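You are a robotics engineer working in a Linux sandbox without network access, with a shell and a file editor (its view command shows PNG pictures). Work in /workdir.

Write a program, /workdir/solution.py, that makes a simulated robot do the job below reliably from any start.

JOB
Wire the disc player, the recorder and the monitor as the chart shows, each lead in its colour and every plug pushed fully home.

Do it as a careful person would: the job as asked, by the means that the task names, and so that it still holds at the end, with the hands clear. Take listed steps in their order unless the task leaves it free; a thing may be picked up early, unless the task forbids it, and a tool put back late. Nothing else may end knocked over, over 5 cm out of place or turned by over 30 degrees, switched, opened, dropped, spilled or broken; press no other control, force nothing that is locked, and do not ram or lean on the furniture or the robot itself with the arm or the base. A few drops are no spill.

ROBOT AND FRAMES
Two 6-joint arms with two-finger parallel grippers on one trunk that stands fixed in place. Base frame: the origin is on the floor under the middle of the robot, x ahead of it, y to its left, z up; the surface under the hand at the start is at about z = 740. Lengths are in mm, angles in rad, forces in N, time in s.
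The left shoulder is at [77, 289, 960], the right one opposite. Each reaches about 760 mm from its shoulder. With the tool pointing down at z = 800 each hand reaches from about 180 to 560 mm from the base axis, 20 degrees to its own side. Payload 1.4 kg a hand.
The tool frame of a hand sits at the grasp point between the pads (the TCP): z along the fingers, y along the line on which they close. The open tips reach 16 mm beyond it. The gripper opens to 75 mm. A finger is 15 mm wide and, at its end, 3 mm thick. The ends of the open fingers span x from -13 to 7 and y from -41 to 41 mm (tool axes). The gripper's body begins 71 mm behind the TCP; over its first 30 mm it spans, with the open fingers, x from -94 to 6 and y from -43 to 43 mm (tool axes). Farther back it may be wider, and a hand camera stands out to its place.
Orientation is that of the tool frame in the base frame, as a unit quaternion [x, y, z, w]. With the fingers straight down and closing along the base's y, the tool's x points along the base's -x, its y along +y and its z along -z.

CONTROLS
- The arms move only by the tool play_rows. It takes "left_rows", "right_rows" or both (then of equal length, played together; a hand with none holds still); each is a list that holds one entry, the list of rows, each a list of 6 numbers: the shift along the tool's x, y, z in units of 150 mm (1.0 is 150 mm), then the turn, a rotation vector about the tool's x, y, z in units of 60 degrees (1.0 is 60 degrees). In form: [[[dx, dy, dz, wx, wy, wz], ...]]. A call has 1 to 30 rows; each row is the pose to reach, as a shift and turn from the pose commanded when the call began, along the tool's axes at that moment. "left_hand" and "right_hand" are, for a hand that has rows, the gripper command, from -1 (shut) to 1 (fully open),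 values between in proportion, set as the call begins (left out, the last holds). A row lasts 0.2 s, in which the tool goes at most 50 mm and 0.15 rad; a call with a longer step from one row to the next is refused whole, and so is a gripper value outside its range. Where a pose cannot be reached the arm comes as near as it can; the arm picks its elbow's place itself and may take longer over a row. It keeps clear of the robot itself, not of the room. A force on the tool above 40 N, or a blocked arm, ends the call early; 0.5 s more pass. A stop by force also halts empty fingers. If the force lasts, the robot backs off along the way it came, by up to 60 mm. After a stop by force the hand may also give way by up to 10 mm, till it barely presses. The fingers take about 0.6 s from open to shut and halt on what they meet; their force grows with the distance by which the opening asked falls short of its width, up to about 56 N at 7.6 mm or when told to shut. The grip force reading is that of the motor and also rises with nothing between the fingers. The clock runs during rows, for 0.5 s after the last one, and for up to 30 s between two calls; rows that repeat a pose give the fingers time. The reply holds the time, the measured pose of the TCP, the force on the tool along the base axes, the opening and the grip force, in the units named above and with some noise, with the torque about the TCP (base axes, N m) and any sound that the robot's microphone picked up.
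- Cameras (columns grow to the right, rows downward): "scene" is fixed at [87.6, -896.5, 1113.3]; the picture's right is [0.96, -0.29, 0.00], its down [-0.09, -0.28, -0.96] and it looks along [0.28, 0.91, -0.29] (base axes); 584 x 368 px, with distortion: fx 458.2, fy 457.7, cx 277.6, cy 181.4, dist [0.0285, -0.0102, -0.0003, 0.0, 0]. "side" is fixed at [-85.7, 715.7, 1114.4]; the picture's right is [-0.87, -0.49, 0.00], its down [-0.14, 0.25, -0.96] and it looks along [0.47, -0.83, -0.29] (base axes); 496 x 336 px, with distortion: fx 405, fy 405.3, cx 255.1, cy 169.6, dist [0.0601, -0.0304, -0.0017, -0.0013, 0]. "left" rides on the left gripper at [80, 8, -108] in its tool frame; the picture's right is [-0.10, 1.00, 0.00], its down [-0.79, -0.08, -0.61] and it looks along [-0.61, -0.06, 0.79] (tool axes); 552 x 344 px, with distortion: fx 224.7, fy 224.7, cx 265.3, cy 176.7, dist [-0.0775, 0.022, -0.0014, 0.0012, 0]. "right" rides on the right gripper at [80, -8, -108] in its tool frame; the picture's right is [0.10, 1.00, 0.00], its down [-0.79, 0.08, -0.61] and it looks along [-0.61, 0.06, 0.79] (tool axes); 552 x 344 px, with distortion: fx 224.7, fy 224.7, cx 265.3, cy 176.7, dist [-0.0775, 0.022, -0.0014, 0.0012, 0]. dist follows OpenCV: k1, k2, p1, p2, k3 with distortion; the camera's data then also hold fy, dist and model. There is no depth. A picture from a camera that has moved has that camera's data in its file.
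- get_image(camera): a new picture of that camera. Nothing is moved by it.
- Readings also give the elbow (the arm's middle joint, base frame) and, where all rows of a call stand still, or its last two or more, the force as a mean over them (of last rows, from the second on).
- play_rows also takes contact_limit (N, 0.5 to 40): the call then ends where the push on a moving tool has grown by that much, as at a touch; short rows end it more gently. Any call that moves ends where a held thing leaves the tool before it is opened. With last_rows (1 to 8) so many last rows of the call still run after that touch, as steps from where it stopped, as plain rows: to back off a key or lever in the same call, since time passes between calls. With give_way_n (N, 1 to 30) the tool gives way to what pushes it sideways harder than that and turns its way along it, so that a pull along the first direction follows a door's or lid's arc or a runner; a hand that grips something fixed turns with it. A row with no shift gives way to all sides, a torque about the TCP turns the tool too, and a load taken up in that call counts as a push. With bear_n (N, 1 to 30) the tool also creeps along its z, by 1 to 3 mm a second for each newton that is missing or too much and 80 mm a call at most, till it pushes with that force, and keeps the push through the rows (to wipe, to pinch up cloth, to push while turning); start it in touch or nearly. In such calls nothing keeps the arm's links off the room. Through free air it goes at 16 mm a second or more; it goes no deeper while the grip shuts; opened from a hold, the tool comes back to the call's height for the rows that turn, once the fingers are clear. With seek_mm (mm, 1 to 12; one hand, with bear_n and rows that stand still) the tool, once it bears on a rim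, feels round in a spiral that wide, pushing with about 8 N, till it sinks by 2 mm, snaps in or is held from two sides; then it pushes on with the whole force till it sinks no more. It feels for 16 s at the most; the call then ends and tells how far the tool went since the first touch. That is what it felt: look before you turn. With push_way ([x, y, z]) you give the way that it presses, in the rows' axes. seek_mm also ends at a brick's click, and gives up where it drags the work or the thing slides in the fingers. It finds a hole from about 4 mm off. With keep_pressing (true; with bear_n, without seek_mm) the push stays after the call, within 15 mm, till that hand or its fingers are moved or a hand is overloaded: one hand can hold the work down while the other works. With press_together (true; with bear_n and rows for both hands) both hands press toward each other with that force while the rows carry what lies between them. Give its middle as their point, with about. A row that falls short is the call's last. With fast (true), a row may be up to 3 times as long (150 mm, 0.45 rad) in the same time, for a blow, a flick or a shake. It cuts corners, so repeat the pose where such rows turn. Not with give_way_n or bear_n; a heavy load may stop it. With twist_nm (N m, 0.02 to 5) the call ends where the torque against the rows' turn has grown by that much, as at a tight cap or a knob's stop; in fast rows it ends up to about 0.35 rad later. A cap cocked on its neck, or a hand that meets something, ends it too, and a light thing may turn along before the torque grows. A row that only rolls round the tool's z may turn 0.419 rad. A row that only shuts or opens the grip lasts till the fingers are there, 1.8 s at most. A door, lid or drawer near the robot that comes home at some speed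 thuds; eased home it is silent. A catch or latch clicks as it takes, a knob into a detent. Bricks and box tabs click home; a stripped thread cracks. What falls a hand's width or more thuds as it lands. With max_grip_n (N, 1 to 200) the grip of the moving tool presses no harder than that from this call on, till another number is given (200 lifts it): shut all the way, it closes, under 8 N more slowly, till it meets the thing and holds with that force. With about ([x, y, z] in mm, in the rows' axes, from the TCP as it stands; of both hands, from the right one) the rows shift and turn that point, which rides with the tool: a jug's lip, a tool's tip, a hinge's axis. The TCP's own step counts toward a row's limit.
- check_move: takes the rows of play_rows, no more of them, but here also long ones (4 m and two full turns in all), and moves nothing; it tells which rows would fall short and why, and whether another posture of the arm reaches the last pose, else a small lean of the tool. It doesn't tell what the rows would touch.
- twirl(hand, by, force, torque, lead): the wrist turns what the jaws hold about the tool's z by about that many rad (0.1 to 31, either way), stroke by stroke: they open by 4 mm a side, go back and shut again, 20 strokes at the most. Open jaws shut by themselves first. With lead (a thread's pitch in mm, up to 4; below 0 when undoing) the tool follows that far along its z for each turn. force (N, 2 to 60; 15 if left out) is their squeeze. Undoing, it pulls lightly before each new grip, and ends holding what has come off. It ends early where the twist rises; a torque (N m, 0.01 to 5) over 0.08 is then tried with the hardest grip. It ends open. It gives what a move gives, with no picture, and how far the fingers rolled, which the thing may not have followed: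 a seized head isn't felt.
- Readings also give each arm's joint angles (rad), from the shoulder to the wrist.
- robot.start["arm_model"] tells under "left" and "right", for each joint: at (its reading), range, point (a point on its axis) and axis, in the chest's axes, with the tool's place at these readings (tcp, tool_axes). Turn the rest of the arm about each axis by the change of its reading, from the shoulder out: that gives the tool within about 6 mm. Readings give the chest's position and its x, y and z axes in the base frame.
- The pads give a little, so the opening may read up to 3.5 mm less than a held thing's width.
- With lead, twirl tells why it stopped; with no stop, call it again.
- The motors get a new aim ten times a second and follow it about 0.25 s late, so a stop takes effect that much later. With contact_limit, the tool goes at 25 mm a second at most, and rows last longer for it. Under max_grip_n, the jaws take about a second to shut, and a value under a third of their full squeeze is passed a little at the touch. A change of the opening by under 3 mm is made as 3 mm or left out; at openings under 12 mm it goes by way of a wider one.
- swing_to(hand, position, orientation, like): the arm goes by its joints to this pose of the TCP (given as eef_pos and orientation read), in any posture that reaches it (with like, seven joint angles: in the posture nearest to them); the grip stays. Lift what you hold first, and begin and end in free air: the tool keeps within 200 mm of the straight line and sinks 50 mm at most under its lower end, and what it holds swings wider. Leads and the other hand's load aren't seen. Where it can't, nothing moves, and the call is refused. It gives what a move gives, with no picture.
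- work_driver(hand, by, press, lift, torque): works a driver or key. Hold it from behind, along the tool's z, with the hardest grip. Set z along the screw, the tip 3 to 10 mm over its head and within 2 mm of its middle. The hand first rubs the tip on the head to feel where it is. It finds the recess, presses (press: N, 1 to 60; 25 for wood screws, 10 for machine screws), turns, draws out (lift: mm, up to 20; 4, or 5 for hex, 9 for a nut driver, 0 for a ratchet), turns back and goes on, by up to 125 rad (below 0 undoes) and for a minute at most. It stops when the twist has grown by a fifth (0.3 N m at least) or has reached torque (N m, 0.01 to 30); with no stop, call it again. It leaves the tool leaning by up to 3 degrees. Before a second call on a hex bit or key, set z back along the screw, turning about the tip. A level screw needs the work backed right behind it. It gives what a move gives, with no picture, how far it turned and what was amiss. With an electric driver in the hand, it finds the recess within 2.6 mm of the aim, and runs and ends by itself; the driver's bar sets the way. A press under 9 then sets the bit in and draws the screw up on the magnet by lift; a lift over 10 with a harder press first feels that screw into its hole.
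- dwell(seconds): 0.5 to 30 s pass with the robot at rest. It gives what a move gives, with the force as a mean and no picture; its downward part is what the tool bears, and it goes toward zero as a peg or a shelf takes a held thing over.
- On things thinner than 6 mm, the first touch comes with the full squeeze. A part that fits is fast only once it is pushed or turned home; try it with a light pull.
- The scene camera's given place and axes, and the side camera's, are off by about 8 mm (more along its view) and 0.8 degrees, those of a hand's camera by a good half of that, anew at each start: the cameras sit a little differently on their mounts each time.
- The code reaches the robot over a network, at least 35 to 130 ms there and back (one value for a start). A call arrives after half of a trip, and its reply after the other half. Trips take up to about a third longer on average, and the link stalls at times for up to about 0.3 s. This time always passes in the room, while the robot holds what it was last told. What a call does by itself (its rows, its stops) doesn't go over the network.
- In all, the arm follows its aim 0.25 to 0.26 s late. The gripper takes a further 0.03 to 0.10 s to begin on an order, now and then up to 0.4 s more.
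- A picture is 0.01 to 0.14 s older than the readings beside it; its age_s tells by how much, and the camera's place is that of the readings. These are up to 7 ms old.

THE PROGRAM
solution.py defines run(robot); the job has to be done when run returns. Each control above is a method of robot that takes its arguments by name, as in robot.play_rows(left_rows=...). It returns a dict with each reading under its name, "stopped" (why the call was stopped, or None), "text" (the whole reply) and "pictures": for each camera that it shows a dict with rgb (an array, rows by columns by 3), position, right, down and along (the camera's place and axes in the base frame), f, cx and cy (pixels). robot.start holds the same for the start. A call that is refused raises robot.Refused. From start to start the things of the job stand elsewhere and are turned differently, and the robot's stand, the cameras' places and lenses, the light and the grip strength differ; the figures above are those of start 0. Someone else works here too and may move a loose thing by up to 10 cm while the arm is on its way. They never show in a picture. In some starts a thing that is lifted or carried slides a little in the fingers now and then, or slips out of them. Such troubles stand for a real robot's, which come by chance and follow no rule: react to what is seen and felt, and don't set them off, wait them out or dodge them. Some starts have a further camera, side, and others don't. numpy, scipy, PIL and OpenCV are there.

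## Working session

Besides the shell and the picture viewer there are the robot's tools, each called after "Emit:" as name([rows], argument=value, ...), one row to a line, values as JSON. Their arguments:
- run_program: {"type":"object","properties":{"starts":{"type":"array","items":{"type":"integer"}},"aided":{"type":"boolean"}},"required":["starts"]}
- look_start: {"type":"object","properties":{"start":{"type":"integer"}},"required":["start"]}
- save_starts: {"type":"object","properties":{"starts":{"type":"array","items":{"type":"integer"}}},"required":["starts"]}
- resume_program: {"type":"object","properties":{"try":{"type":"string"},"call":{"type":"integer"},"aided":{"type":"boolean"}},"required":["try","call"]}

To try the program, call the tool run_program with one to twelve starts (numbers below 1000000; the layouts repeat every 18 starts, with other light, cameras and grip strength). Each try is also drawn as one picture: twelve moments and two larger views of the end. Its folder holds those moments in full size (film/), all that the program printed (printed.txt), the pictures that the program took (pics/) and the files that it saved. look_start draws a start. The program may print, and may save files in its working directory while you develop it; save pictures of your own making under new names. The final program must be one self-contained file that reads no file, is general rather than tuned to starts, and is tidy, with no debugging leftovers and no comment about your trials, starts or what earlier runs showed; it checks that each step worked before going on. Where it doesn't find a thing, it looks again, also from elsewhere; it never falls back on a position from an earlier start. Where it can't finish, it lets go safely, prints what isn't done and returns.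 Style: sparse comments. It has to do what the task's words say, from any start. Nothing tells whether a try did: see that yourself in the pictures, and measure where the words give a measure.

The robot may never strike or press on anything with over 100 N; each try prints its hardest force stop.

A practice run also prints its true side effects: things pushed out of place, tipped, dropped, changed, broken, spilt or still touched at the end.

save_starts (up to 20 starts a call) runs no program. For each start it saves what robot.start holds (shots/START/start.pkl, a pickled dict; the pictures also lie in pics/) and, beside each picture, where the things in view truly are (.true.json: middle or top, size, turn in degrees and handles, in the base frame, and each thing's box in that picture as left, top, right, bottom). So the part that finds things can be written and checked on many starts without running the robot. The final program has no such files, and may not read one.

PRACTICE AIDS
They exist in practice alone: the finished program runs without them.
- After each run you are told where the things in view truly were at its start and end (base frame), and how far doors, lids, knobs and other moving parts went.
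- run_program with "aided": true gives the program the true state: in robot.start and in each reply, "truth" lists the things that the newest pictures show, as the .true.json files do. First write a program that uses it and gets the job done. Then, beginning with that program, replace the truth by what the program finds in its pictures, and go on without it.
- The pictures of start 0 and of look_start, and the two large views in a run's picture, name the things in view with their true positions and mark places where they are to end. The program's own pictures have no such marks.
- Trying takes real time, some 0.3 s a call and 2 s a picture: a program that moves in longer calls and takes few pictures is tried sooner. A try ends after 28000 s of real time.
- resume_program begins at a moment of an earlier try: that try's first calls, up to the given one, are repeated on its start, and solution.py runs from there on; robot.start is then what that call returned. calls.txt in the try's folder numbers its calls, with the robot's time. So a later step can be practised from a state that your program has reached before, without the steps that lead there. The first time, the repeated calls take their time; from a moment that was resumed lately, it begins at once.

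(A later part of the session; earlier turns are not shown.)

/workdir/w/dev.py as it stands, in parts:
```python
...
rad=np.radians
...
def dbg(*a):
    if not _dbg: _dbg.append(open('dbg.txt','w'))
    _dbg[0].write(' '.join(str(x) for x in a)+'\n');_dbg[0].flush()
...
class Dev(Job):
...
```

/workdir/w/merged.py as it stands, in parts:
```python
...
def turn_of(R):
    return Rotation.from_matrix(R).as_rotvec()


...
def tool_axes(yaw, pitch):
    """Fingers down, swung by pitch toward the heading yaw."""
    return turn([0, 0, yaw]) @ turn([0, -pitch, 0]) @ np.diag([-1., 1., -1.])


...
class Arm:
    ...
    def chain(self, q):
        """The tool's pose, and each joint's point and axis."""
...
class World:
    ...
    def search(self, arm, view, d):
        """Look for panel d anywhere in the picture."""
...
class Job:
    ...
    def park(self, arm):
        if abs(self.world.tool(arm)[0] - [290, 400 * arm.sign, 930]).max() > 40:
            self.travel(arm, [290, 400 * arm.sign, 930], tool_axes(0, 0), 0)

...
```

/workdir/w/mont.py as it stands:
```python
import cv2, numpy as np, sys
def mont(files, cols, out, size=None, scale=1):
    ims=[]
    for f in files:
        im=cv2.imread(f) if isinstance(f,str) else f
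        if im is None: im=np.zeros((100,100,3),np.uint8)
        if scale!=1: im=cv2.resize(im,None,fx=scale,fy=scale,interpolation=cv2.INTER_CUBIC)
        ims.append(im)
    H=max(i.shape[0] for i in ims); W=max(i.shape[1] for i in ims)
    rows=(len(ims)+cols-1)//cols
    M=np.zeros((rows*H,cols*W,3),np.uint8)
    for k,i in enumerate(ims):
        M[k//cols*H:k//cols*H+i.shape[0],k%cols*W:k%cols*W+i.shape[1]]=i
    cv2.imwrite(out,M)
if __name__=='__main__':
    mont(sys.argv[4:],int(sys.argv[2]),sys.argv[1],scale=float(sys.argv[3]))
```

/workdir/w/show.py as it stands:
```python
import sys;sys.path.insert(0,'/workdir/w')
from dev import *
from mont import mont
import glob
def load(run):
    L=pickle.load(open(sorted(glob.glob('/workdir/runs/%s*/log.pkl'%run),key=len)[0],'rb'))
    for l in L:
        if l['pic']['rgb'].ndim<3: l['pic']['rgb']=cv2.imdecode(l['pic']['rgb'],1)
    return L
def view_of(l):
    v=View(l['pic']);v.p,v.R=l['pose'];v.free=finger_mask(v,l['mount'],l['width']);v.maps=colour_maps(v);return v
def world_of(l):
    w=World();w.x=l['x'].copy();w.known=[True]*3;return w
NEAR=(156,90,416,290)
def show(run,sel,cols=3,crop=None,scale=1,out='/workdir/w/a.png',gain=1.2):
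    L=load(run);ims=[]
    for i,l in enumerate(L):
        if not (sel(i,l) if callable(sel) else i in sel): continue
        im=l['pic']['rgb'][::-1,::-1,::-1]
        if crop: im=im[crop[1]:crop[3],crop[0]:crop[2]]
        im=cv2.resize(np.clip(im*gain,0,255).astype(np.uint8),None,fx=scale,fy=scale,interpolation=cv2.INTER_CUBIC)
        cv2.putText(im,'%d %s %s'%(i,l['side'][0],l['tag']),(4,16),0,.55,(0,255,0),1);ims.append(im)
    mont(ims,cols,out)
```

```bash
cd /workdir && grep -a '^CHECK' runs/026_start0/printed.txt | sed "s/'truth'.*//" | cut -c1-700; grep -a -v '^CHECK' runs/026_start0/printed.txt | grep -a -v -E '^(left|right)_|^chest|^PLAY' | sort | uniq -c | sort -rn | cut -c1-300 | head -20; python3 - <<'E'
import pickle
s=pickle.load(open('/workdir/shots/0/start.pkl','rb'))
print(s['arm_model']['left'])
E
```

```text
CHECK {'stopped': None, 'text': 'every row is in reach', 'every row is in reach': '', 
CHECK {'stopped': None, 'text': 'every row is in reach', 'every row is in reach': '', 
CHECK {'stopped': None, 'text': 'every row is in reach', 'every row is in reach': '', 
CHECK {'stopped': None, 'text': 'every row is in reach', 'every row is in reach': '', 
CHECK {'stopped': None, 'text': 'every row is in reach', 'every row is in reach': '', 
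CHECK {'stopped': None, 'text': 'every row is in reach', 'every row is in reach': '', 
CHECK {'stopped': None, 'text': "left hand would fall short: row 4, 5, 6 (row 4: the arm would meet the robot's body; short by 4.0 mm and 0.0 rad; no clear posture reaches the last pose from here; it does with the tool turned by [-0.227, 0.017, -0.122] rad about the base axes)", 'left hand would fall short': "row 4, 5, 6 (row 4: the arm would meet the robot's body; short by 4.0 mm and 0.0 rad; no clear posture reaches the last pose from here; it does with the tool turned by [-0.227, 0.017, -0.122] rad about the base axes)", 
CHECK {'stopped': None, 'text': "left hand would fall short: row 3, 4, 5, 6, 7, 8, 9 (row 3: the arm would meet the robot's body; short by 11.0 mm and 0.0 rad; no clear posture reaches the last pose from here; it does with the tool turned by [-0.157, 0.192, -0.07] rad about the base axes)", 'left hand would fall short': "row 3, 4, 5, 6, 7, 8, 9 (row 3: the arm would meet the robot's body; short by 11.0 mm and 0.0 rad; no clear posture reaches the last pose from here; it does with the tool turned by [-0.157, 0.192, -0.07] rad about the base axes)", 
CHECK {'stopped': None, 'text': "left hand would fall short: row 9, 10, 11 (row 9: the arm would meet the robot's body; short by 5.0 mm and 0.0 rad; no clear posture reaches the last pose from here; it does with the tool turned by [-0.227, 0.017, -0.105] rad about the base axes)", 'left hand would fall short': "row 9, 10, 11 (row 9: the arm would meet the robot's body; short by 5.0 mm and 0.0 rad; no clear posture reaches the last pose from here; it does with the tool turned by [-0.227, 0.017, -0.105] rad about the base axes)", 
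CHECK {'stopped': None, 'text': 'every row is in reach', 'every row is in reach': '', 
CHECK {'stopped': None, 'text': 'every row is in reach', 'every row is in reach': '', 
      4 left joints allow a turn about the tool's z of: [2.618, -1.571]
      4 left joints allow a turn about the tool's z of: [1.571, -2.793]
      1 left joints allow a turn about the tool's z of: [2.793, -1.571]
      1 left joints allow a turn about the tool's z of: [2.618, 0.0]
      1 left joints allow a turn about the tool's z of: [1.396, -0.524]
      1 left hand out of reach, approached as far as the arm can: row 9 (row 9: the arm would meet the robot's body; short by 5.0 mm and 0.0 rad)
      1 left hand out of reach, approached as far as the arm can: row 4 (row 4: the arm would meet the robot's body; short by 4.0 mm and 0.0 rad)
      1 left hand out of reach, approached as far as the arm can: row 3 (row 3: the arm would meet the robot's body; short by 12.0 mm and 0.0 rad)
{'at': [0.5517, 0.30002, 0.0, 1.42401, 1.41267, 1.57743, 0.55048], 'range': [[-2.58309, 3.01942], [-1.53589, 2.05949], [0.0, 0.0], [0.03491, 3.05433], [-1.53589, 1.53589], [0.03491, 3.10669], [-2.05949, 2.05949]], 'point': [[60.0, 300.0, -40.9], [77.0, 289.5, 0.0], [77.0, 289.5, 0.0], [143.5, 248.6, 252.2], [357.5, 116.9, 274.1], [391.4, 96.0, 200.3], [358.1, 116.8, 164.8]], 'axis': [[0.0, 0.0, -1.0], [0.5242, 0.8516, 0.0], [0.0, 0.0, 0.0], [0.5242, 0.8516, 0.0], [0.5242, 0.8516, 0.0], [0.8516, -0.5242, 0.0049], [-0.0077, -0.0031, 1.0]], 'slides': [False, False, False, False, False, False, False], 'tcp': [315.1, 117.3, 33.5], 'tool_axes': [[-1.0, 0.0012, -0.0077], [0.0012, 1.0, 0.0031], [0.0077, 0.0031, -1.0]]}
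```

```bash
cd /workdir && cat > solution.py <<'E'
import sys; sys.path.insert(0,'/workdir/w')
from dev import *
import re
def run(robot):
    c=Dev(robot);out=[]
    for a in c.arms: c.park(a)
    for a in c.arms[:]:
        p0,R0=a.chain(a.order)[:2]
        for y in (-60,40,140,220,300,380,460) if a.sign>0 else (140,300):
            for yaw in (-90,-45,0,45,90):
                for pitch,z in ((28,755),(28,830),(0,755)):
                    R=tool_axes(rad(yaw*a.sign),rad(pitch));xs=np.arange(410,170,-8.5)
                    poses=[(np.array([400,y*a.sign,860]),R)]+[(np.array([x,y*a.sign,z]),R) for x in xs]
                    rows=[np.r_[(p-p0)@R0/150,turn_of(R0.T@R)*3/np.pi].tolist() for p,R in poses]
                    t=robot.check_move(**{a.side+'_rows':[rows]})['text']
                    m=re.search(r'\(row (\d+): ([^;]*); short by (\S+) mm',t)
                    res=(poses[int(m[1])-1][0][0]+float(m[3]),m[2],int(m[1])) if m else None
                    out.append((a.side,y*a.sign,yaw*a.sign,pitch,z,res,t));dbg(a.side,y,yaw,pitch,z,res)
    pickle.dump(out,open('body.pkl','wb'))
E
```

```text
(no output)
```

Emit:
run_program(starts=[0], aided=true)

```text
start 0: the program ran to its end; ended at 28 s after 137 calls; force stops 0; side effects: none; picture: runs/027_start0/film.png
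truly, at the start (base frame, mm): yellow lead middle [302.0, 311.0, 743.0]; yellow plug middle [411.0, 338.0, 746.0], turned -97.0 degrees; yellow plug middle [401.0, 259.0, 746.0], turned -97.0 degrees; white lead middle [298.0, -35.0, 744.0]; white plug middle [397.0, -16.0, 746.0], turned -108.0 degrees; white plug middle [394.0, -103.0, 746.0], turned -107.0 degrees; red lead middle [313.0, 193.0, 743.0]; red plug middle [421.0, 224.0, 746.0], turned -95.0 degrees; red plug middle [414.0, 144.0, 746.0], turned -95.0 degrees; black lead middle [336.0, -97.0, 743.0]; black plug middle [440.0, -71.0, 746.0], turned -98.0 degrees; black plug middle [429.0, -151.0, 746.0], turned -98.0 degrees; yellow lead middle [332.0, -415.0, 743.0]; yellow plug middle [437.0, -374.0, 746.0], turned -90.0 degrees; yellow plug middle [437.0, -454.0, 746.0], turned -90.0 degrees; white lead middle [283.0, -183.0, 743.0]
truly, at the end (base frame, mm): yellow lead middle [302.0, 311.0, 743.0]; yellow plug middle [411.0, 338.0, 746.0], turned -97.0 degrees; yellow plug middle [401.0, 259.0, 746.0], turned -97.0 degrees; white lead middle [298.0, -35.0, 744.0]; white plug middle [397.0, -16.0, 746.0], turned -108.0 degrees; white plug middle [394.0, -103.0, 746.0], turned -107.0 degrees; red lead middle [313.0, 193.0, 743.0]; red plug middle [421.0, 224.0, 746.0], turned -95.0 degrees; red plug middle [414.0, 144.0, 746.0], turned -95.0 degrees; black lead middle [336.0, -97.0, 743.0]; black plug middle [440.0, -71.0, 746.0], turned -98.0 degrees; black plug middle [429.0, -151.0, 746.0], turned -98.0 degrees; yellow lead middle [332.0, -415.0, 743.0]; yellow plug middle [437.0, -374.0, 746.0], turned -90.0 degrees; yellow plug middle [437.0, -454.0, 746.0], turned -90.0 degrees; white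 lead middle [283.0, -183.0, 743.0]
```

```bash
cd /workdir && cat runs/027_start0/dbg.txt | sed "s/np.float64//; s/the arm would meet//" | paste - - - | cut -c1-230
```

```text
left -60 -90 28 755 ((207.5), " the robot's body", 27)	left -60 -90 28 830 ((180.0), " the robot's body", 30)	left -60 -90 0 755 ((413.0), 'joint 4 at its end (1 is at the shoulder)', 1)
left -60 -45 28 755 ((269.0), " the robot's body", 20)	left -60 -45 28 830 ((190.5), " the robot's body", 29)	left -60 -45 0 755 ((428.0), 'joint 4 at its end (1 is at the shoulder)', 1)
left -60 0 28 755 ((312.0), " the robot's body", 14)	left -60 0 28 830 ((187.5), " the robot's body", 29)	left -60 0 0 755 ((413.0), 'joint 4 at its end (1 is at the shoulder)', 1)
left -60 45 28 755 ((283.0), " the robot's body", 18)	left -60 45 28 830 ((225.5), 'joint 6 at its end (1 is at the shoulder)', 25)	left -60 45 0 755 ((195.0), " the robot's body", 28)
left -60 90 28 755 ((488.0), 'joint 6 at its end (1 is at the shoulder)', 1)	left -60 90 28 830 ((488.0), 'joint 6 at its end (1 is at the shoulder)', 1)	left -60 90 0 755 ((454.0), 'joint 6 at its end (1 is at the shoulder)', 1)
left 40 -90 28 755 ((207.5), " the robot's body", 27)	left 40 -90 28 830 ((180.0), " the robot's body", 30)	left 40 -90 0 755 ((207.5), " the robot's body", 27)
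left 40 -45 28 755 ((268.5), " the robot's body", 19)	left 40 -45 28 830 ((191.5), " the robot's body", 29)	left 40 -45 0 755 ((195.0), " the robot's body", 28)
left 40 0 28 755 ((312.0), " the robot's body", 14)	left 40 0 28 830 ((187.5), " the robot's body", 29)	left 40 0 0 755 None
left 40 45 28 755 ((282.0), " the robot's body", 18)	left 40 45 28 830 ((190.5), 'joint 6 at its end (1 is at the shoulder)', 29)	left 40 45 0 755 ((196.0), " the robot's body", 28)
left 40 90 28 755 ((447.0), 'joint 6 at its end (1 is at the shoulder)', 1)	left 40 90 28 830 ((447.0), 'joint 6 at its end (1 is at the shoulder)', 1)	left 40 90 0 755 ((413.0), 'joint 6 at its end (1 is at the shoulder)', 1)
left 140 -90 28 755 ((207.5), " the robot's body", 27)	left 140 -90 28 830 ((180.0), " the robot's body", 30)	left 140 -90 0 755 ((207.5), " the robot's body", 27)
left 140 -45 28 755 ((268.5), " the robot's body", 19)	left 140 -45 28 830 ((200.5), " the robot's body", 27)	left 140 -45 0 755 ((194.0), " the robot's body", 28)
left 140 0 28 755 ((312.0), " the robot's body", 14)	left 140 0 28 830 ((187.5), " the robot's body", 29)	left 140 0 0 755 None
left 140 45 28 755 ((283.0), " the robot's body", 18)	left 140 45 28 830 ((191.5), " the robot's body", 29)	left 140 45 0 755 ((195.0), " the robot's body", 28)
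left 140 90 28 755 ((412.0), 'joint 6 at its end (1 is at the shoulder)', 1)	left 140 90 28 830 ((412.0), 'joint 6 at its end (1 is at the shoulder)', 1)	left 140 90 0 755 ((274.5), 'joint 6 at its end (1 is at the shoulder)', 19)
left 220 -90 28 755 ((207.5), " the robot's body", 27)	left 220 -90 28 830 ((180.0), " the robot's body", 30)	left 220 -90 0 755 ((207.5), " the robot's body", 27)
left 220 -45 28 755 ((268.5), " the robot's body", 19)	left 220 -45 28 830 ((205.5), " the robot's body", 27)	left 220 -45 0 755 ((194.0), " the robot's body", 28)
left 220 0 28 755 ((312.0), " the robot's body", 14)	left 220 0 28 830 ((237.5), " the robot's body", 23)	left 220 0 0 755 ((200.5), " the robot's body", 27)
left 220 45 28 755 ((283.0), " the robot's body", 18)	left 220 45 28 830 ((191.5), " the robot's body", 29)	left 220 45 0 755 ((195.0), " the robot's body", 28)
left 220 90 28 755 ((308.5), 'joint 6 at its end (1 is at the shoulder)', 15)	left 220 90 28 830 ((308.5), 'joint 6 at its end (1 is at the shoulder)', 15)	left 220 90 0 755 ((207.5), " the robot's body", 27)
left 300 -90 28 755 ((207.5), " the robot's body", 27)	left 300 -90 28 830 ((180.0), " the robot's body", 30)	left 300 -90 0 755 ((207.5), " the robot's body", 27)
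left 300 -45 28 755 ((268.5), " the robot's body", 19)	left 300 -45 28 830 ((191.5), " the robot's body", 29)	left 300 -45 0 755 ((194.0), " the robot's body", 28)
left 300 0 28 755 ((312.0), " the robot's body", 14)	left 300 0 28 830 ((252.5), " the robot's body", 21)	left 300 0 0 755 ((206.5), " the robot's body", 27)
left 300 45 28 755 ((283.0), " the robot's body", 18)	left 300 45 28 830 ((199.0), " the robot's body", 28)	left 300 45 0 755 ((195.0), " the robot's body", 28)
left 300 90 28 755 ((207.5), " the robot's body", 27)	left 300 90 28 830 ((180.0), " the robot's body", 30)	left 300 90 0 755 ((207.5), " the robot's body", 27)
left 380 -90 28 755 ((308.5), 'joint 6 at its end (1 is at the shoulder)', 15)	left 380 -90 28 830 ((308.5), 'joint 6 at its end (1 is at the shoulder)', 15)	left 380 -90 0 755 ((207.5), " the robot's body", 27)
left 380 -45 28 755 ((217.5), " the robot's body", 25)	left 380 -45 28 830 ((191.5), " the robot's body", 29)	left 380 -45 0 755 ((194.0), " the robot's body", 28)
left 380 0 28 755 ((312.0), " the robot's body", 14)	left 380 0 28 830 ((224.5), " the robot's body", 25)	left 380 0 0 755 ((194.0), " the robot's body", 28)
left 380 45 28 755 ((283.0), " the robot's body", 18)	left 380 45 28 830 ((219.5), " the robot's body", 25)	left 380 45 0 755 ((195.0), " the robot's body", 28)
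left 380 90 28 755 ((207.5), " the robot's body", 27)	left 380 90 28 830 ((180.0), " the robot's body", 30)	left 380 90 0 755 ((207.5), " the robot's body", 27)
left 460 -90 28 755 ((407.0), 'joint 6 at its end (1 is at the shoulder)', 1)	left 460 -90 28 830 ((407.0), 'joint 6 at its end (1 is at the shoulder)', 1)	left 460 -90 0 755 ((275.5), 'joint 6 at its end (1 is at the shoulder)', 
left 460 -45 28 755 ((193.0), " the robot's body", 28)	left 460 -45 28 830 None	left 460 -45 0 755 ((189.5), " the robot's body", 29)
left 460 0 28 755 ((205.5), " the robot's body", 27)	left 460 0 28 830 None	left 460 0 0 755 None
left 460 45 28 755 ((283.0), " the robot's body", 18)	left 460 45 28 830 ((200.0), " the robot's body", 28)	left 460 45 0 755 None
left 460 90 28 755 ((207.5), " the robot's body", 27)	left 460 90 28 830 None	left 460 90 0 755 None
right 140 -90 28 755 ((207.5), " the robot's body", 27)	right 140 -90 28 830 ((180.0), " the robot's body", 30)	right 140 -90 0 755 ((207.5), " the robot's body", 27)
right 140 -45 28 755 ((268.5), " the robot's body", 19)	right 140 -45 28 830 ((200.0), " the robot's body", 28)	right 140 -45 0 755 ((194.0), " the robot's body", 28)
right 140 0 28 755 ((312.0), " the robot's body", 14)	right 140 0 28 830 ((187.5), " the robot's body", 29)	right 140 0 0 755 None
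right 140 45 28 755 ((283.0), " the robot's body", 18)	right 140 45 28 830 ((191.5), " the robot's body", 29)	right 140 45 0 755 ((195.0), " the robot's body", 28)
right 140 90 28 755 ((412.0), 'joint 6 at its end (1 is at the shoulder)', 1)	right 140 90 28 830 ((412.0), 'joint 6 at its end (1 is at the shoulder)', 1)	right 140 90 0 755 ((275.5), 'joint 6 at its end (1 is at the shoulder)', 
right 300 -90 28 755 ((207.5), " the robot's body", 27)	right 300 -90 28 830 ((180.0), " the robot's body", 30)	right 300 -90 0 755 ((207.5), " the robot's body", 27)
right 300 -45 28 755 ((268.5), " the robot's body", 19)	right 300 -45 28 830 ((191.5), " the robot's body", 29)	right 300 -45 0 755 ((194.0), " the robot's body", 28)
right 300 0 28 755 ((312.0), " the robot's body", 14)	right 300 0 28 830 ((252.5), " the robot's body", 21)	right 300 0 0 755 ((206.5), " the robot's body", 27)
right 300 45 28 755 ((283.0), " the robot's body", 18)	right 300 45 28 830 ((199.0), " the robot's body", 28)	right 300 45 0 755 ((195.0), " the robot's body", 28)
right 300 90 28 755 ((207.5), " the robot's body", 27)	right 300 90 28 830 ((180.0), " the robot's body", 30)	right 300 90 0 755 ((207.5), " the robot's body", 27)
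```

```bash
cd /workdir/w && python3 -c "
from show import *
show('025_start0',[50,58,59,60,63,65,80,81,82,83,84,85],cols=3)"
```

```text
(no output)
```

View /workdir/w/a.png

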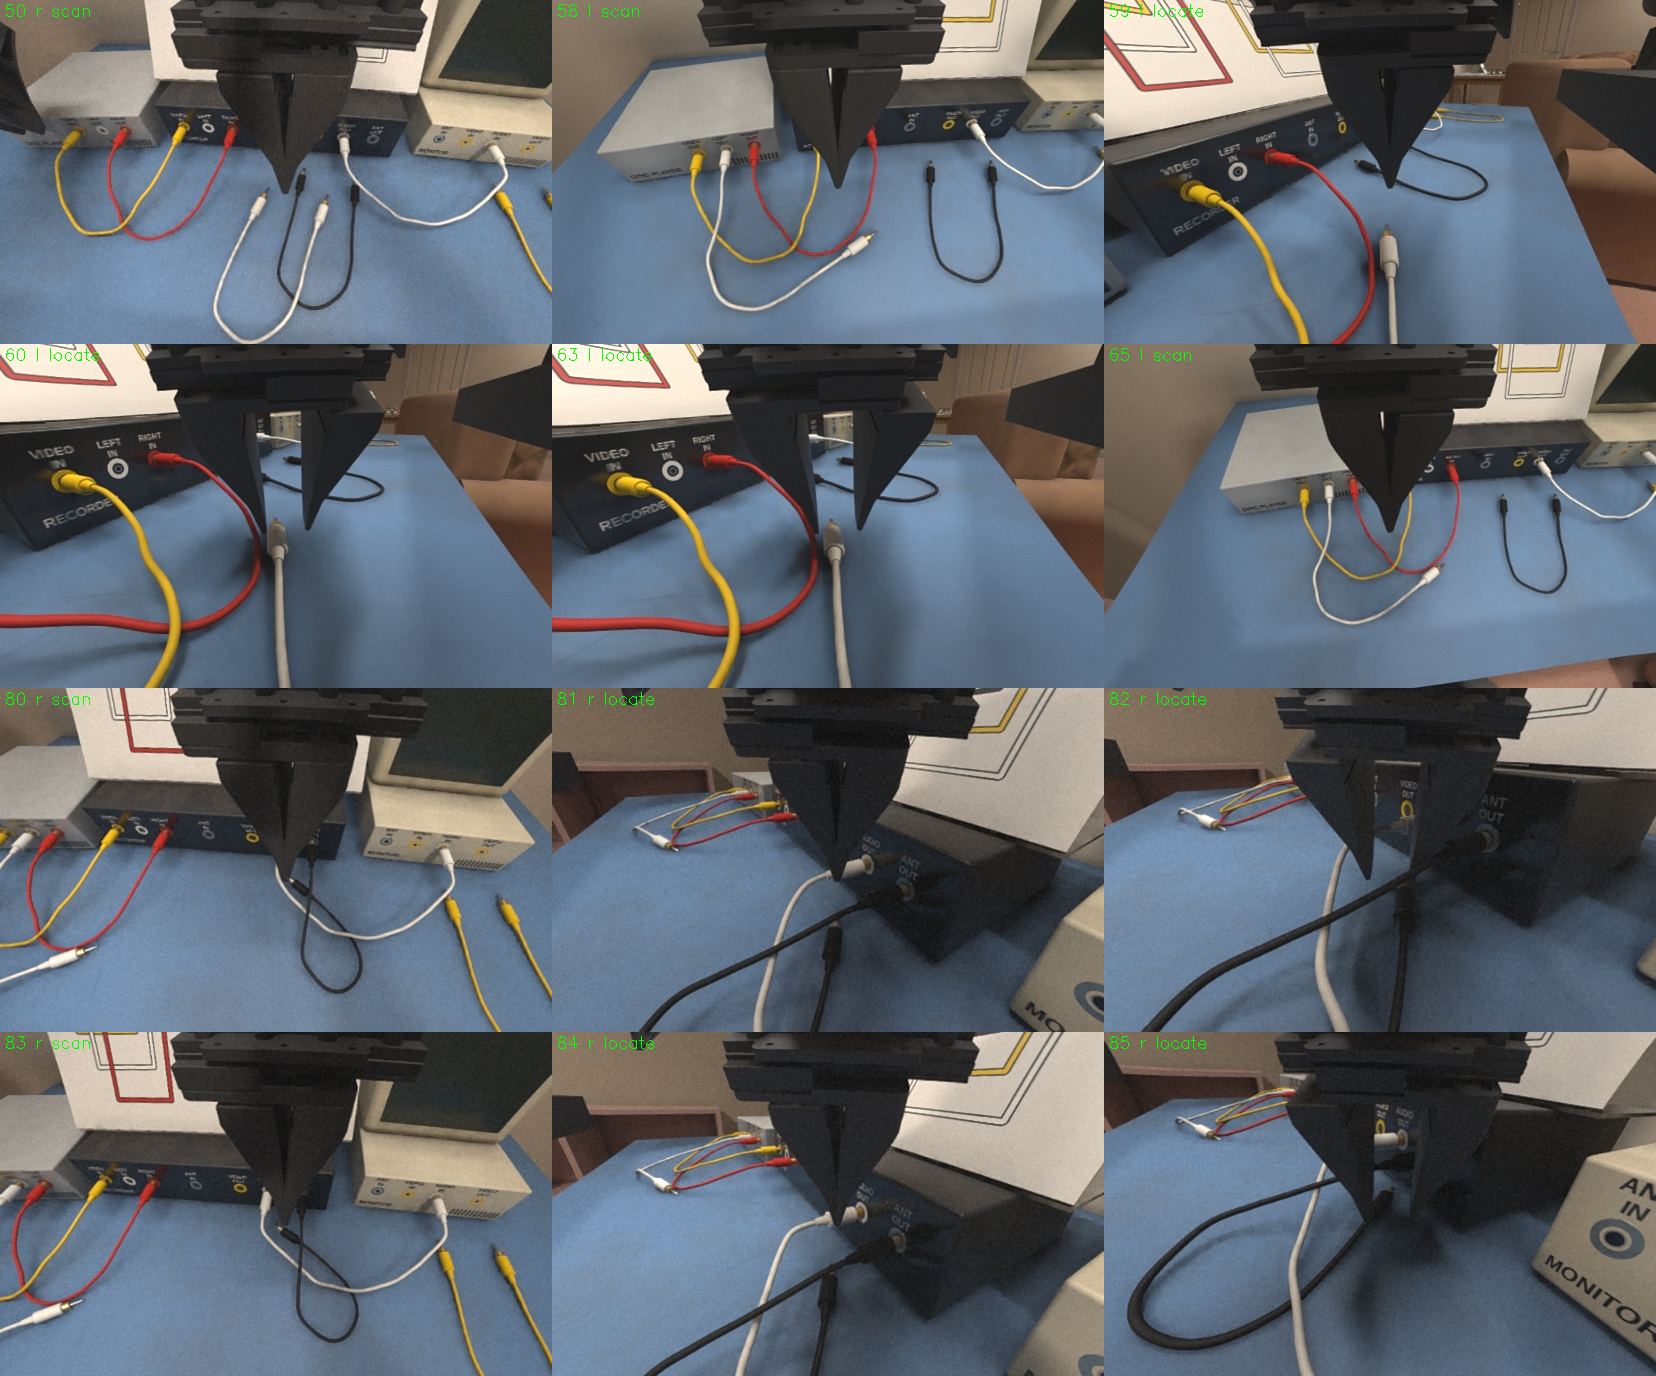

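```bash
cd /workdir/w && python3 -c "
from show import *
show('025_start0',[86,87,88,91],cols=2,scale=1.5)"; grep -n -E 'FAILED|====|next|order|shift|move ' ../runs/025_start10/dbg.txt | cut -c1-180
```

```text
6:[25 #11] order [('red', 0), ('white', 0), ('yellow', 0), ('black', 1), ('yellow', 1), ('white', 1)] 1.4730614178371746
8:[25 #11] ==== lead red ((0, 'RIGHT OUT'), (1, 'RIGHT IN')) t 61
10:[27 #12] next <red 460 201 -39° w1.42> (1, 'RIGHT IN') left [ 0. 28.] False
13:[29 #13] shift [0. 0. 0.]
28:[56 #18] next <red 448 167 25° w1.15> (0, 'RIGHT OUT') left [ 0. 28.] False
31:[58 #19] shift [0. 0. 0.]
46:[82 #23] order [('white', 0), ('yellow', 0), ('black', 1), ('yellow', 1), ('white', 1)] 0.4759215223397072
48:[82 #23] ==== lead white ((0, 'LEFT OUT'), (1, 'LEFT IN')) t 211
50:[84 #24] next <white 476 92 -27° w1.30> (0, 'LEFT OUT') left [ 0. 28.] False
53:[86 #25] shift [0. 0. 0.]
57:[95 #26]    move left [471.2 267.7 834.2] err [ 12.9 -12.6  -0.1]
58:[95 #26] FAILED a cable caught
60:[101 #27] next <white 428 54 -18° w2.17> (1, 'LEFT IN') left [ 0. 28.] False
63:[103 #28] shift [0. 0. 0.]
80:[130 #33] next <white 520 94 -42° w1.30> (0, 'LEFT OUT') left [ 0. 28.] False
83:[132 #34] shift [ 4.1 10.   0. ]
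84:[134 #34]    move left [514.2  98.7 773.4] err [2.3 8.6 1. ]
88:[137 #35]    move left [515.2  93.2 754.8] err [ 8.1 24.1 20.6]
90:[139 #35] FAILED a white plug was missed
92:[143 #36] next <white 518 93 -44° w1.30> (0, 'LEFT OUT') left [ 0. 28.] False
95:[145 #37] shift [ 2.8 11.3  0. ]
96:[147 #37]    move left [513.   98.4 773.3] err [ 2.9  8.9 -1.2]
99:[150 #38]    move left [515.4  92.9 754.6] err [ 6.6 24.6 18.8]
101:[152 #38] FAILED a white plug was missed
103:[156 #39] next <white 518 91 -44° w1.30> None left [ 0. 28.] <white 486 124 -44° w0.00>
108:[171 #41] next <white 456 115 -22° w1.30> (0, 'LEFT OUT') left [ 0. 28.] False
111:[173 #42] shift [-0.9  2.7  0. ]
133:[213 #49]    move left [537.9 262.9 797.5] err [-9.1  0.3  2.5]
168:[267 #55] order [('yellow', 0), ('black', 1), ('yellow', 1), ('white', 1)] 0.8064086512171292
170:[267 #55] ==== lead yellow ((0, 'VIDEO OUT'), (1, 'VIDEO IN')) t 686
172:[269 #56] next <yellow 360 172 -13° w2.53> (1, 'VIDEO IN') left [ 0. 28.] False
175:[271 #57] shift [0. 0. 0.]
191:[298 #62] next <yellow 383 272 69° w2.32> (0, 'VIDEO OUT') left [ 0. 28.] False
194:[300 #63] shift [0. 0. 0.]
209:[325 #67] order [('black', 1), ('yellow', 1), ('white', 1)] 0.7916407445386814
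211:[325 #67] ==== lead black ((1, 'ANT OUT'), (2, 'ANT IN')) t 807
213:[329 #68]    move left [420.   30.1 920. ] err [ 25.5 -14.1  -1.1]
215:[330 #69] next <black 460 -106 18° w1.11> (2, 'ANT IN') right [ 0. 28.] False
218:[333 #70] shift [0. 0. 0.]
236:[363 #75] next <black 404 -104 40° w1.92> (1, 'ANT OUT') right [ 0. 28.] False
239:[365 #76] shift [0. 0. 0.]
255:[391 #80] order [('yellow', 1), ('white', 1)] 0.0
257:[391 #80] ==== lead yellow ((1, 'VIDEO OUT'), (2, 'VIDEO IN')) t 930
259:[393 #81] next <yellow 427 -309 19° w1.65> (1, 'VIDEO OUT') right [ 0. 28.] False
262:[395 #82] shift [0. 0. 0.]
276:[422 #87] next <yellow 416 -270 -64° w0.92> (2, 'VIDEO IN') right [ 0. 28.] False
279:[424 #88] shift [  0.3 -10.8   0. ]
294:[449 #92] order [('white', 1)] 0
296:[449 #92] ==== lead white ((1, 'AUDIO OUT'), (2, 'AUDIO IN')) t 1073
298:[451 #93] next <white 375 -142 20° w2.26> (2, 'AUDIO IN') right [ 0. 28.] False
301:[453 #94] shift [-3.2  3.1  0. ]
315:[480 #99] next <white 362 -147 75° w2.17> (1, 'AUDIO OUT') right [ 0. 28.] False
318:[482 #100] shift [0. 0. 0.]
```

View /workdir/w/a.png

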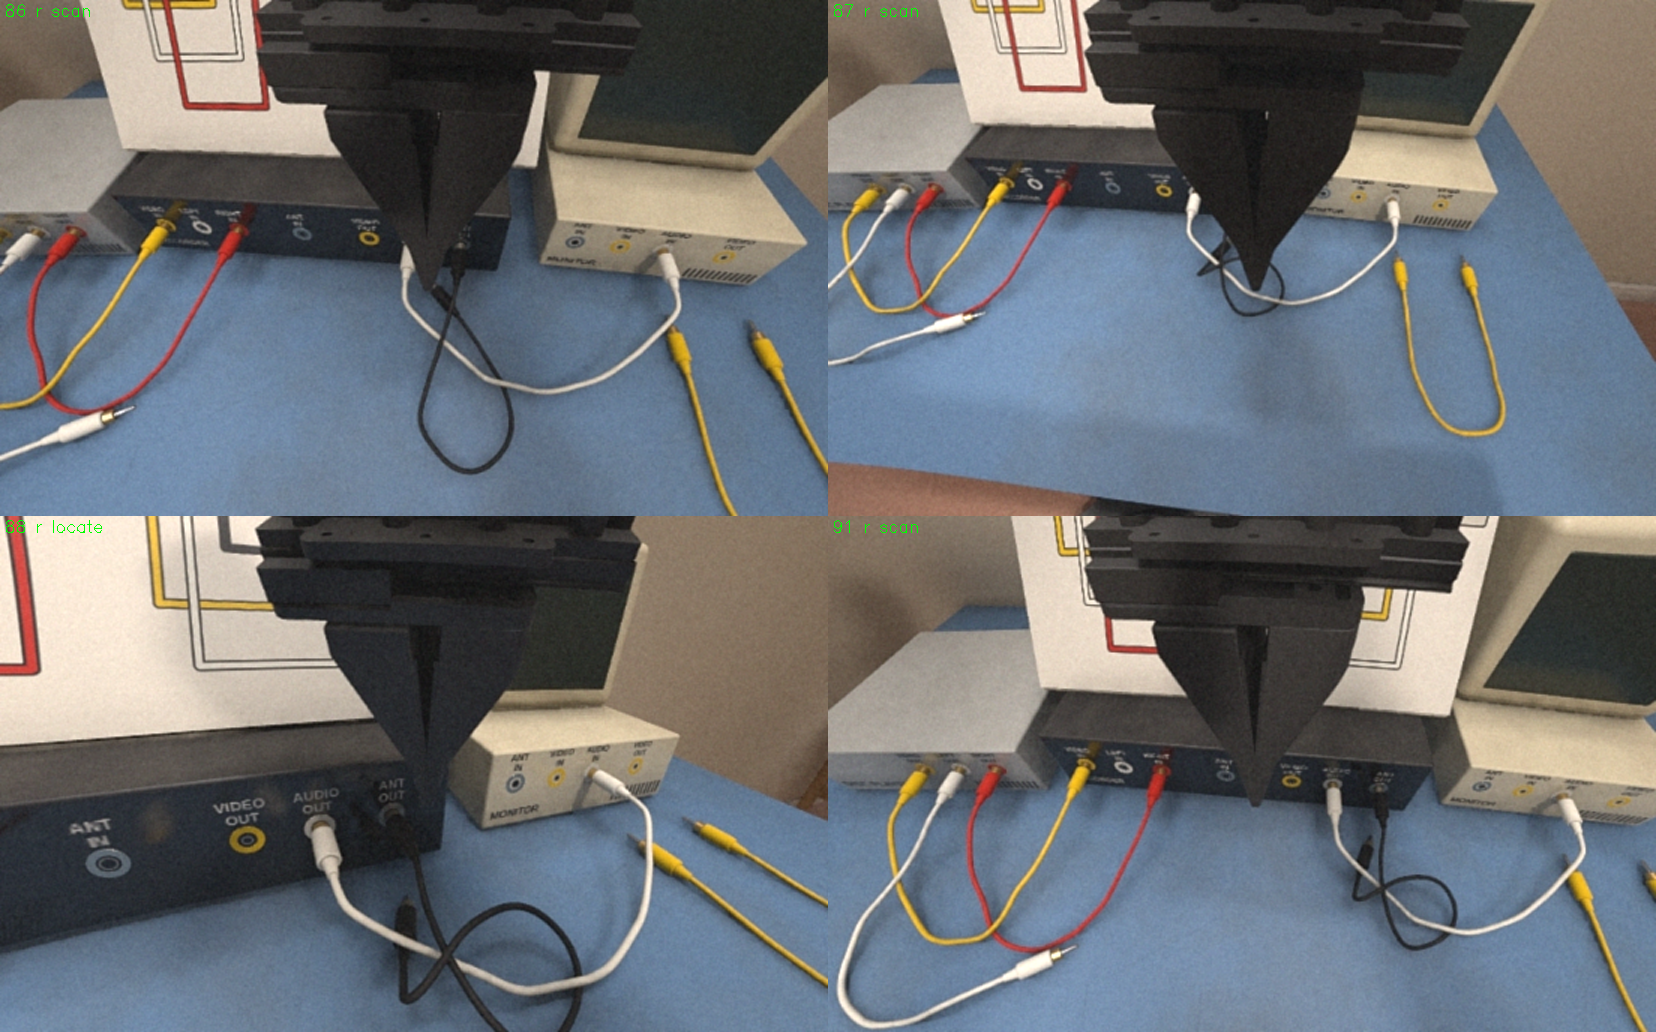

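```bash
cd /workdir/w && python3 -c "
from show import *
show('025_start10',[24,27,33,39,41,44,46,50,56],cols=3)"; sed -n 103,167p ../runs/025_start10/dbg.txt | cut -c1-180
```

```text
[156 #39] next <white 518 91 -44° w1.30> None left [ 0. 28.] <white 486 124 -44° w0.00>
SNAP p156 call 156
[160 #39] held [ 0.2  0.5 11.2] 2.0
[169 #40] refind [<white 375 -144 17° w0.33>, <white 457 116 -30° w0.28>, <white 357 -66 15° w0.27>, <white 433 145 -125° w0.26>]
[171 #41] refind [<white 456 115 -22° w0.79>, <white 357 -66 15° w0.48>, <white 375 -144 17° w0.33>, <white 433 145 -125° w0.26>]
[171 #41] next <white 456 115 -22° w1.30> (0, 'LEFT OUT') left [ 0. 28.] False
SNAP p171 call 171
[173 #42] seen [<white 456 117 -26° w0.55>]
[173 #42] shift [-0.9  2.7  0. ]
[176 #43] seen []
[176 #43] fouling 0
[178 #43] held [-2.4 -0.3 13.2] 11.6
[183 #44] tip 1.5
[187 #46] offset [-10.8  -1.4  -1.6]
[188 #46]   last [-4.6  0.5 -0.9]
[190 #46] push 3 0.0 [-4.3 -1.2 -2.9] 
[191 #46] push 6 0.0 [-5.4 -0.5 -2.9] 
[192 #46] push 9 0.0 [-6.1 -0.4 -2.7] 
[194 #46] sideways 4.060113487691992
[195 #46] push 12 1.7249999999999999 [-6.   1.9 -2.7] 
[196 #46] push 14 4.0249999999999995 [-6.6  1.9 -2.7] 
[197 #46] push 16 6.324999999999999 [-6.8  1.6 -2.4] 
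[198 #46] push 18 8.625 [-7.9  1.6 -4.3] 
[199 #46] push 20 10.924999999999999 [-8.5  1.  -9.9] 
[201 #46] push -3 0 [-25.7   0.  -13.6] 
[205 #47] tip None
[209 #49] offset [-8.8 -0.2 -0.5]
[210 #49]   last [-8.3 -0.1 -2.4]
[211 #49]   last [-6.6 -0.7  2.8]
[212 #49]   last [-7.3  0.5  1.9]
[213 #49]    move left [537.9 262.9 797.5] err [-9.1  0.3  2.5]
[214 #49] push 3 0.0 [-9.1 -0.4  0.7] 
[215 #49] push 6 0.0 [-9.4 -0.4  1. ] 
[216 #49] push 9 0.0 [-9.6 -0.1 -0.1] 
[218 #49] sideways 3.6430660039260987
[219 #49] push 12 1.7249999999999999 [-10.5   1.9  -1.2] 
[220 #49] push 14 4.0249999999999995 [-10.7   1.2  -3.9] 
[221 #49] push 16 6.324999999999999 [-11.4   1.2  -6.8] 
[223 #49] push -3 0 [-32.7  -2.  -13.7] 
[227 #50] tip 3.25
[231 #52] offset [-7.1 -0.4 -1.7]
[232 #52]   last [-2.3 -1.2 -0.6]
[234 #52] push 3 0.0 [-1.1 -1.6 -2.3] 
[235 #52] push 6 0.0 [-1.6 -1.6 -2.6] 
[236 #52] push 9 0.0 [-2.6 -1.2 -2.6] 
[238 #52] sideways 4.012770458621246
[239 #52] push 12 1.7249999999999999 [-2.9  0.5 -2.9] 
[240 #52] push 14 4.0249999999999995 [-3.6  0.5 -2.9] 
[241 #52] push 16 6.324999999999999 [-4.   0.5 -3.9] 
[242 #52] push 18 8.625 [-4.9 -0.  -9.2] 
[244 #52] push -3 0 [-21.7  -1.5 -16.5] 
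[248 #53] tip 3.0
[252 #55] offset [-8.8  0.4 -1.2]
[253 #55]   last [-2.6  0.5  0.2]
[255 #55] push 3 0.0 [ 1.7  0.3 -0.9] 
[256 #55] push 6 0.0 [ 1.9  0.3 -0.8] 
[257 #55] push 9 0.0 [ 1.3  0.3 -0.5] 
[259 #55] sideways 1.5335829950434257
[260 #55] push 12 1.7249999999999999 [ 1.4  0.2 -1.5] 
[261 #55] push 14 4.0249999999999995 [ 1.5  0.2 -0.8] 
[262 #55] push 16 6.324999999999999 [ 0.9  0.6 -0.8] 
[263 #55] push 18 8.625 [ 3.5 -0.  -5.8] 
   TEXT 264 None ['heard: snap']
[264 #55] push 20 10.924999999999999 [ 7.6 -0.  -6. ] SNAP
[265 #55] RESULT (0, 'LEFT OUT') heard stall 1.3 end [11.3 -0.  -8. ]
```

View /workdir/w/a.png

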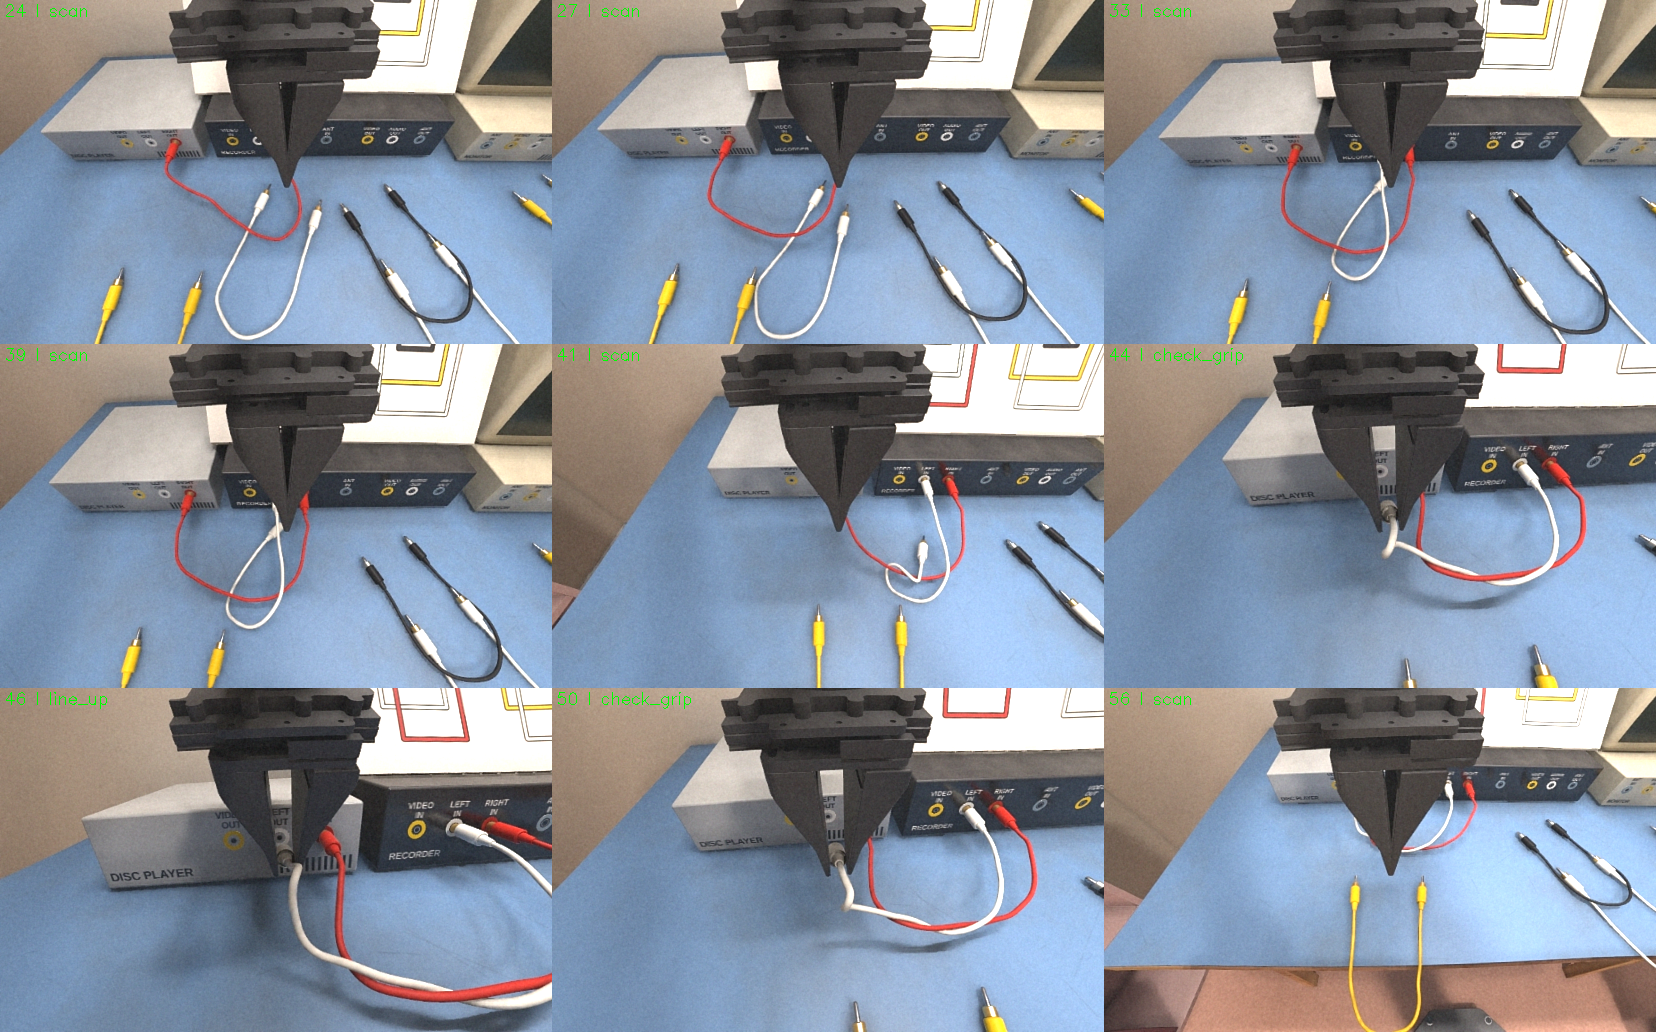

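```bash
cd /workdir/w && cat t15.py; python3 - <<'E'
from show import *
L=load('025_start10')
for i in (41,42,43,44,45,46,47,49,50,52,53,55):
    l=L[i];p,R=l['tool']
    T=[t for t in l['truth'] if t['name']=='white plug']
    t=min(T,key=lambda t:np.linalg.norm(np.array(t['centre'])-p))
    print(i,l['tag'],p,'pitch %.0f'%np.degrees(np.arcsin(-R[2,0])),{k:t[k] for k in t if k not in('name','box','size')})
show('025_start10',[42,43,44,45,46,47,50,53,55],cols=3,crop=NEAR,scale=2)
E
```

```text
from show import *
import re
rows=[]
for run in sys.argv[1:]:
  for d in sorted(glob.glob('/workdir/runs/%s*'%run)):
    name=d.split('/')[-1];L=load(name+'/../'+name);txt=open(d+'/dbg.txt').read()
    old=name<'024'
    for blk in re.split(r'\] next ',txt)[1:]:
        m=re.search(r'#(\d+)\] held \[(.*?)\]',blk);r=re.search(r"#(\d+)\] RESULT (\(.*?\)) (\w+)",blk);o=re.findall(r'#(\d+)\] offset',blk)
        if not(m and r and o): continue
        sock=eval(r[2]);c=np.array(m[2].split(),float);i0=int(m[1])+1;col=L[i0]['lead']
        s=(c-GRIP)@AXIS;l=L[i0+1];w=world_of(l);spot,way=w.socket(*sock);B=np.array([way,np.cross(UP,way),UP])
        tip=GRIP+AXIS*TIP[col];v=view_of(L[i0]);e=tip_error(v,L[i0]['mount'],tip,AXIS)
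        p,R=l['tool']
        def near(l,X):
            T=[t for t in l['truth'] or [] if t['name']==col+' plug']
            return min(T,key=lambda t:np.linalg.norm(t['centre']-X)) if T else None
        end=L[min(int(r[1])+1,len(L)-1)];w2=world_of(end);t2=near(end,spot)
        if t2 is None or abs(t2['centre'][2]-785)>1 or np.linalg.norm(w2.socket(*sock)[0]-spot)>2.5: continue
        t=near(l,np.array(t2['centre'])-way*37)
        home=TIP[col]-18.5
        true=B@(np.array(t['centre'])-t2['centre'])+[home,0,0]
        if abs(true[0]+25)>12: continue
        true[2]+=np.sin(np.radians(t['tilt']-90))*22
        err=true-B@(p+R@tip-spot)
        print(name[2:],col[0],l['side'][0],'s %5.1f'%s,'e %5.1f'%(e[0] if e else np.nan),'err',err,'tilt',t['tilt']-90,'yaw %.0f'%(t['yaw']-t2['yaw']),'w',l['width'])
        rows.append([s,e[0] if e else np.nan,*err,col=='black'])
A=np.array(rows);A=A[~np.isnan(A[:,1])&(A[:,5]==0)];np.set_printoptions(precision=2)
print('mean',A.mean(0),'sd',A.std(0));print(np.corrcoef(A[:,:5].T))
X=np.c_[A[:,:2],np.ones(len(A))]
for k in (2,3,4):
    b=np.linalg.lstsq(X,A[:,k],rcond=None)[0];print(k,b,(X@b-A[:,k]).std())
41 scan [411.1 241.8 918.6] pitch -0 {'centre': [447.0, 146.0, 748.0], 'yaw': 111.0, 'tilt': 76, 'foot_top_z': [734.0, 762.0]}
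42 locate [449.1 116.5 818.3] pitch 27 {'centre': [447.0, 146.0, 748.0], 'yaw': 111.0, 'tilt': 76, 'foot_top_z': [734.0, 762.0]}
43 locate [448.7 123.1 770.5] pitch 28 {'centre': [452.0, 143.0, 748.0], 'yaw': 116.0, 'tilt': 76, 'foot_top_z': [734.0, 762.0]}
44 check_grip [468.5 267.1 834.2] pitch 6 {'centre': [458.0, 299.0, 819.0], 'yaw': 159.0, 'tilt': 54, 'foot_top_z': [796.0, 841.0]}
45 sight_panel [507.4 263.9 796. ] pitch 28 {'centre': [502.0, 299.0, 787.0], 'yaw': 136.0, 'tilt': 77, 'foot_top_z': [773.0, 801.0]}
46 line_up [521.  262.9 793.4] pitch 28 {'centre': [516.0, 298.0, 784.0], 'yaw': 136.0, 'tilt': 77, 'foot_top_z': [770.0, 798.0]}
47 check_grip [469.5 268.9 837. ] pitch 6 {'centre': [459.0, 300.0, 822.0], 'yaw': 158.0, 'tilt': 55, 'foot_top_z': [799.0, 844.0]}
49 line_up [527.1 263.4 797. ] pitch 28 {'centre': [522.0, 300.0, 788.0], 'yaw': 135.0, 'tilt': 77, 'foot_top_z': [774.0, 802.0]}
50 check_grip [467.2 267.5 835.6] pitch 6 {'centre': [457.0, 299.0, 821.0], 'yaw': 155.0, 'tilt': 59, 'foot_top_z': [800.0, 843.0]}
52 line_up [521.2 264.  789.7] pitch 29 {'centre': [517.0, 299.0, 782.0], 'yaw': 121.0, 'tilt': 82, 'foot_top_z': [770.0, 794.0]}
53 check_grip [467.8 269.1 835.3] pitch 6 {'centre': [458.0, 300.0, 821.0], 'yaw': 155.0, 'tilt': 59, 'foot_top_z': [800.0, 842.0]}
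55 line_up [520.2 264.7 797.6] pitch 28 {'centre': [515.0, 300.0, 790.0], 'yaw': 122.0, 'tilt': 81, 'foot_top_z': [778.0, 802.0]}
```

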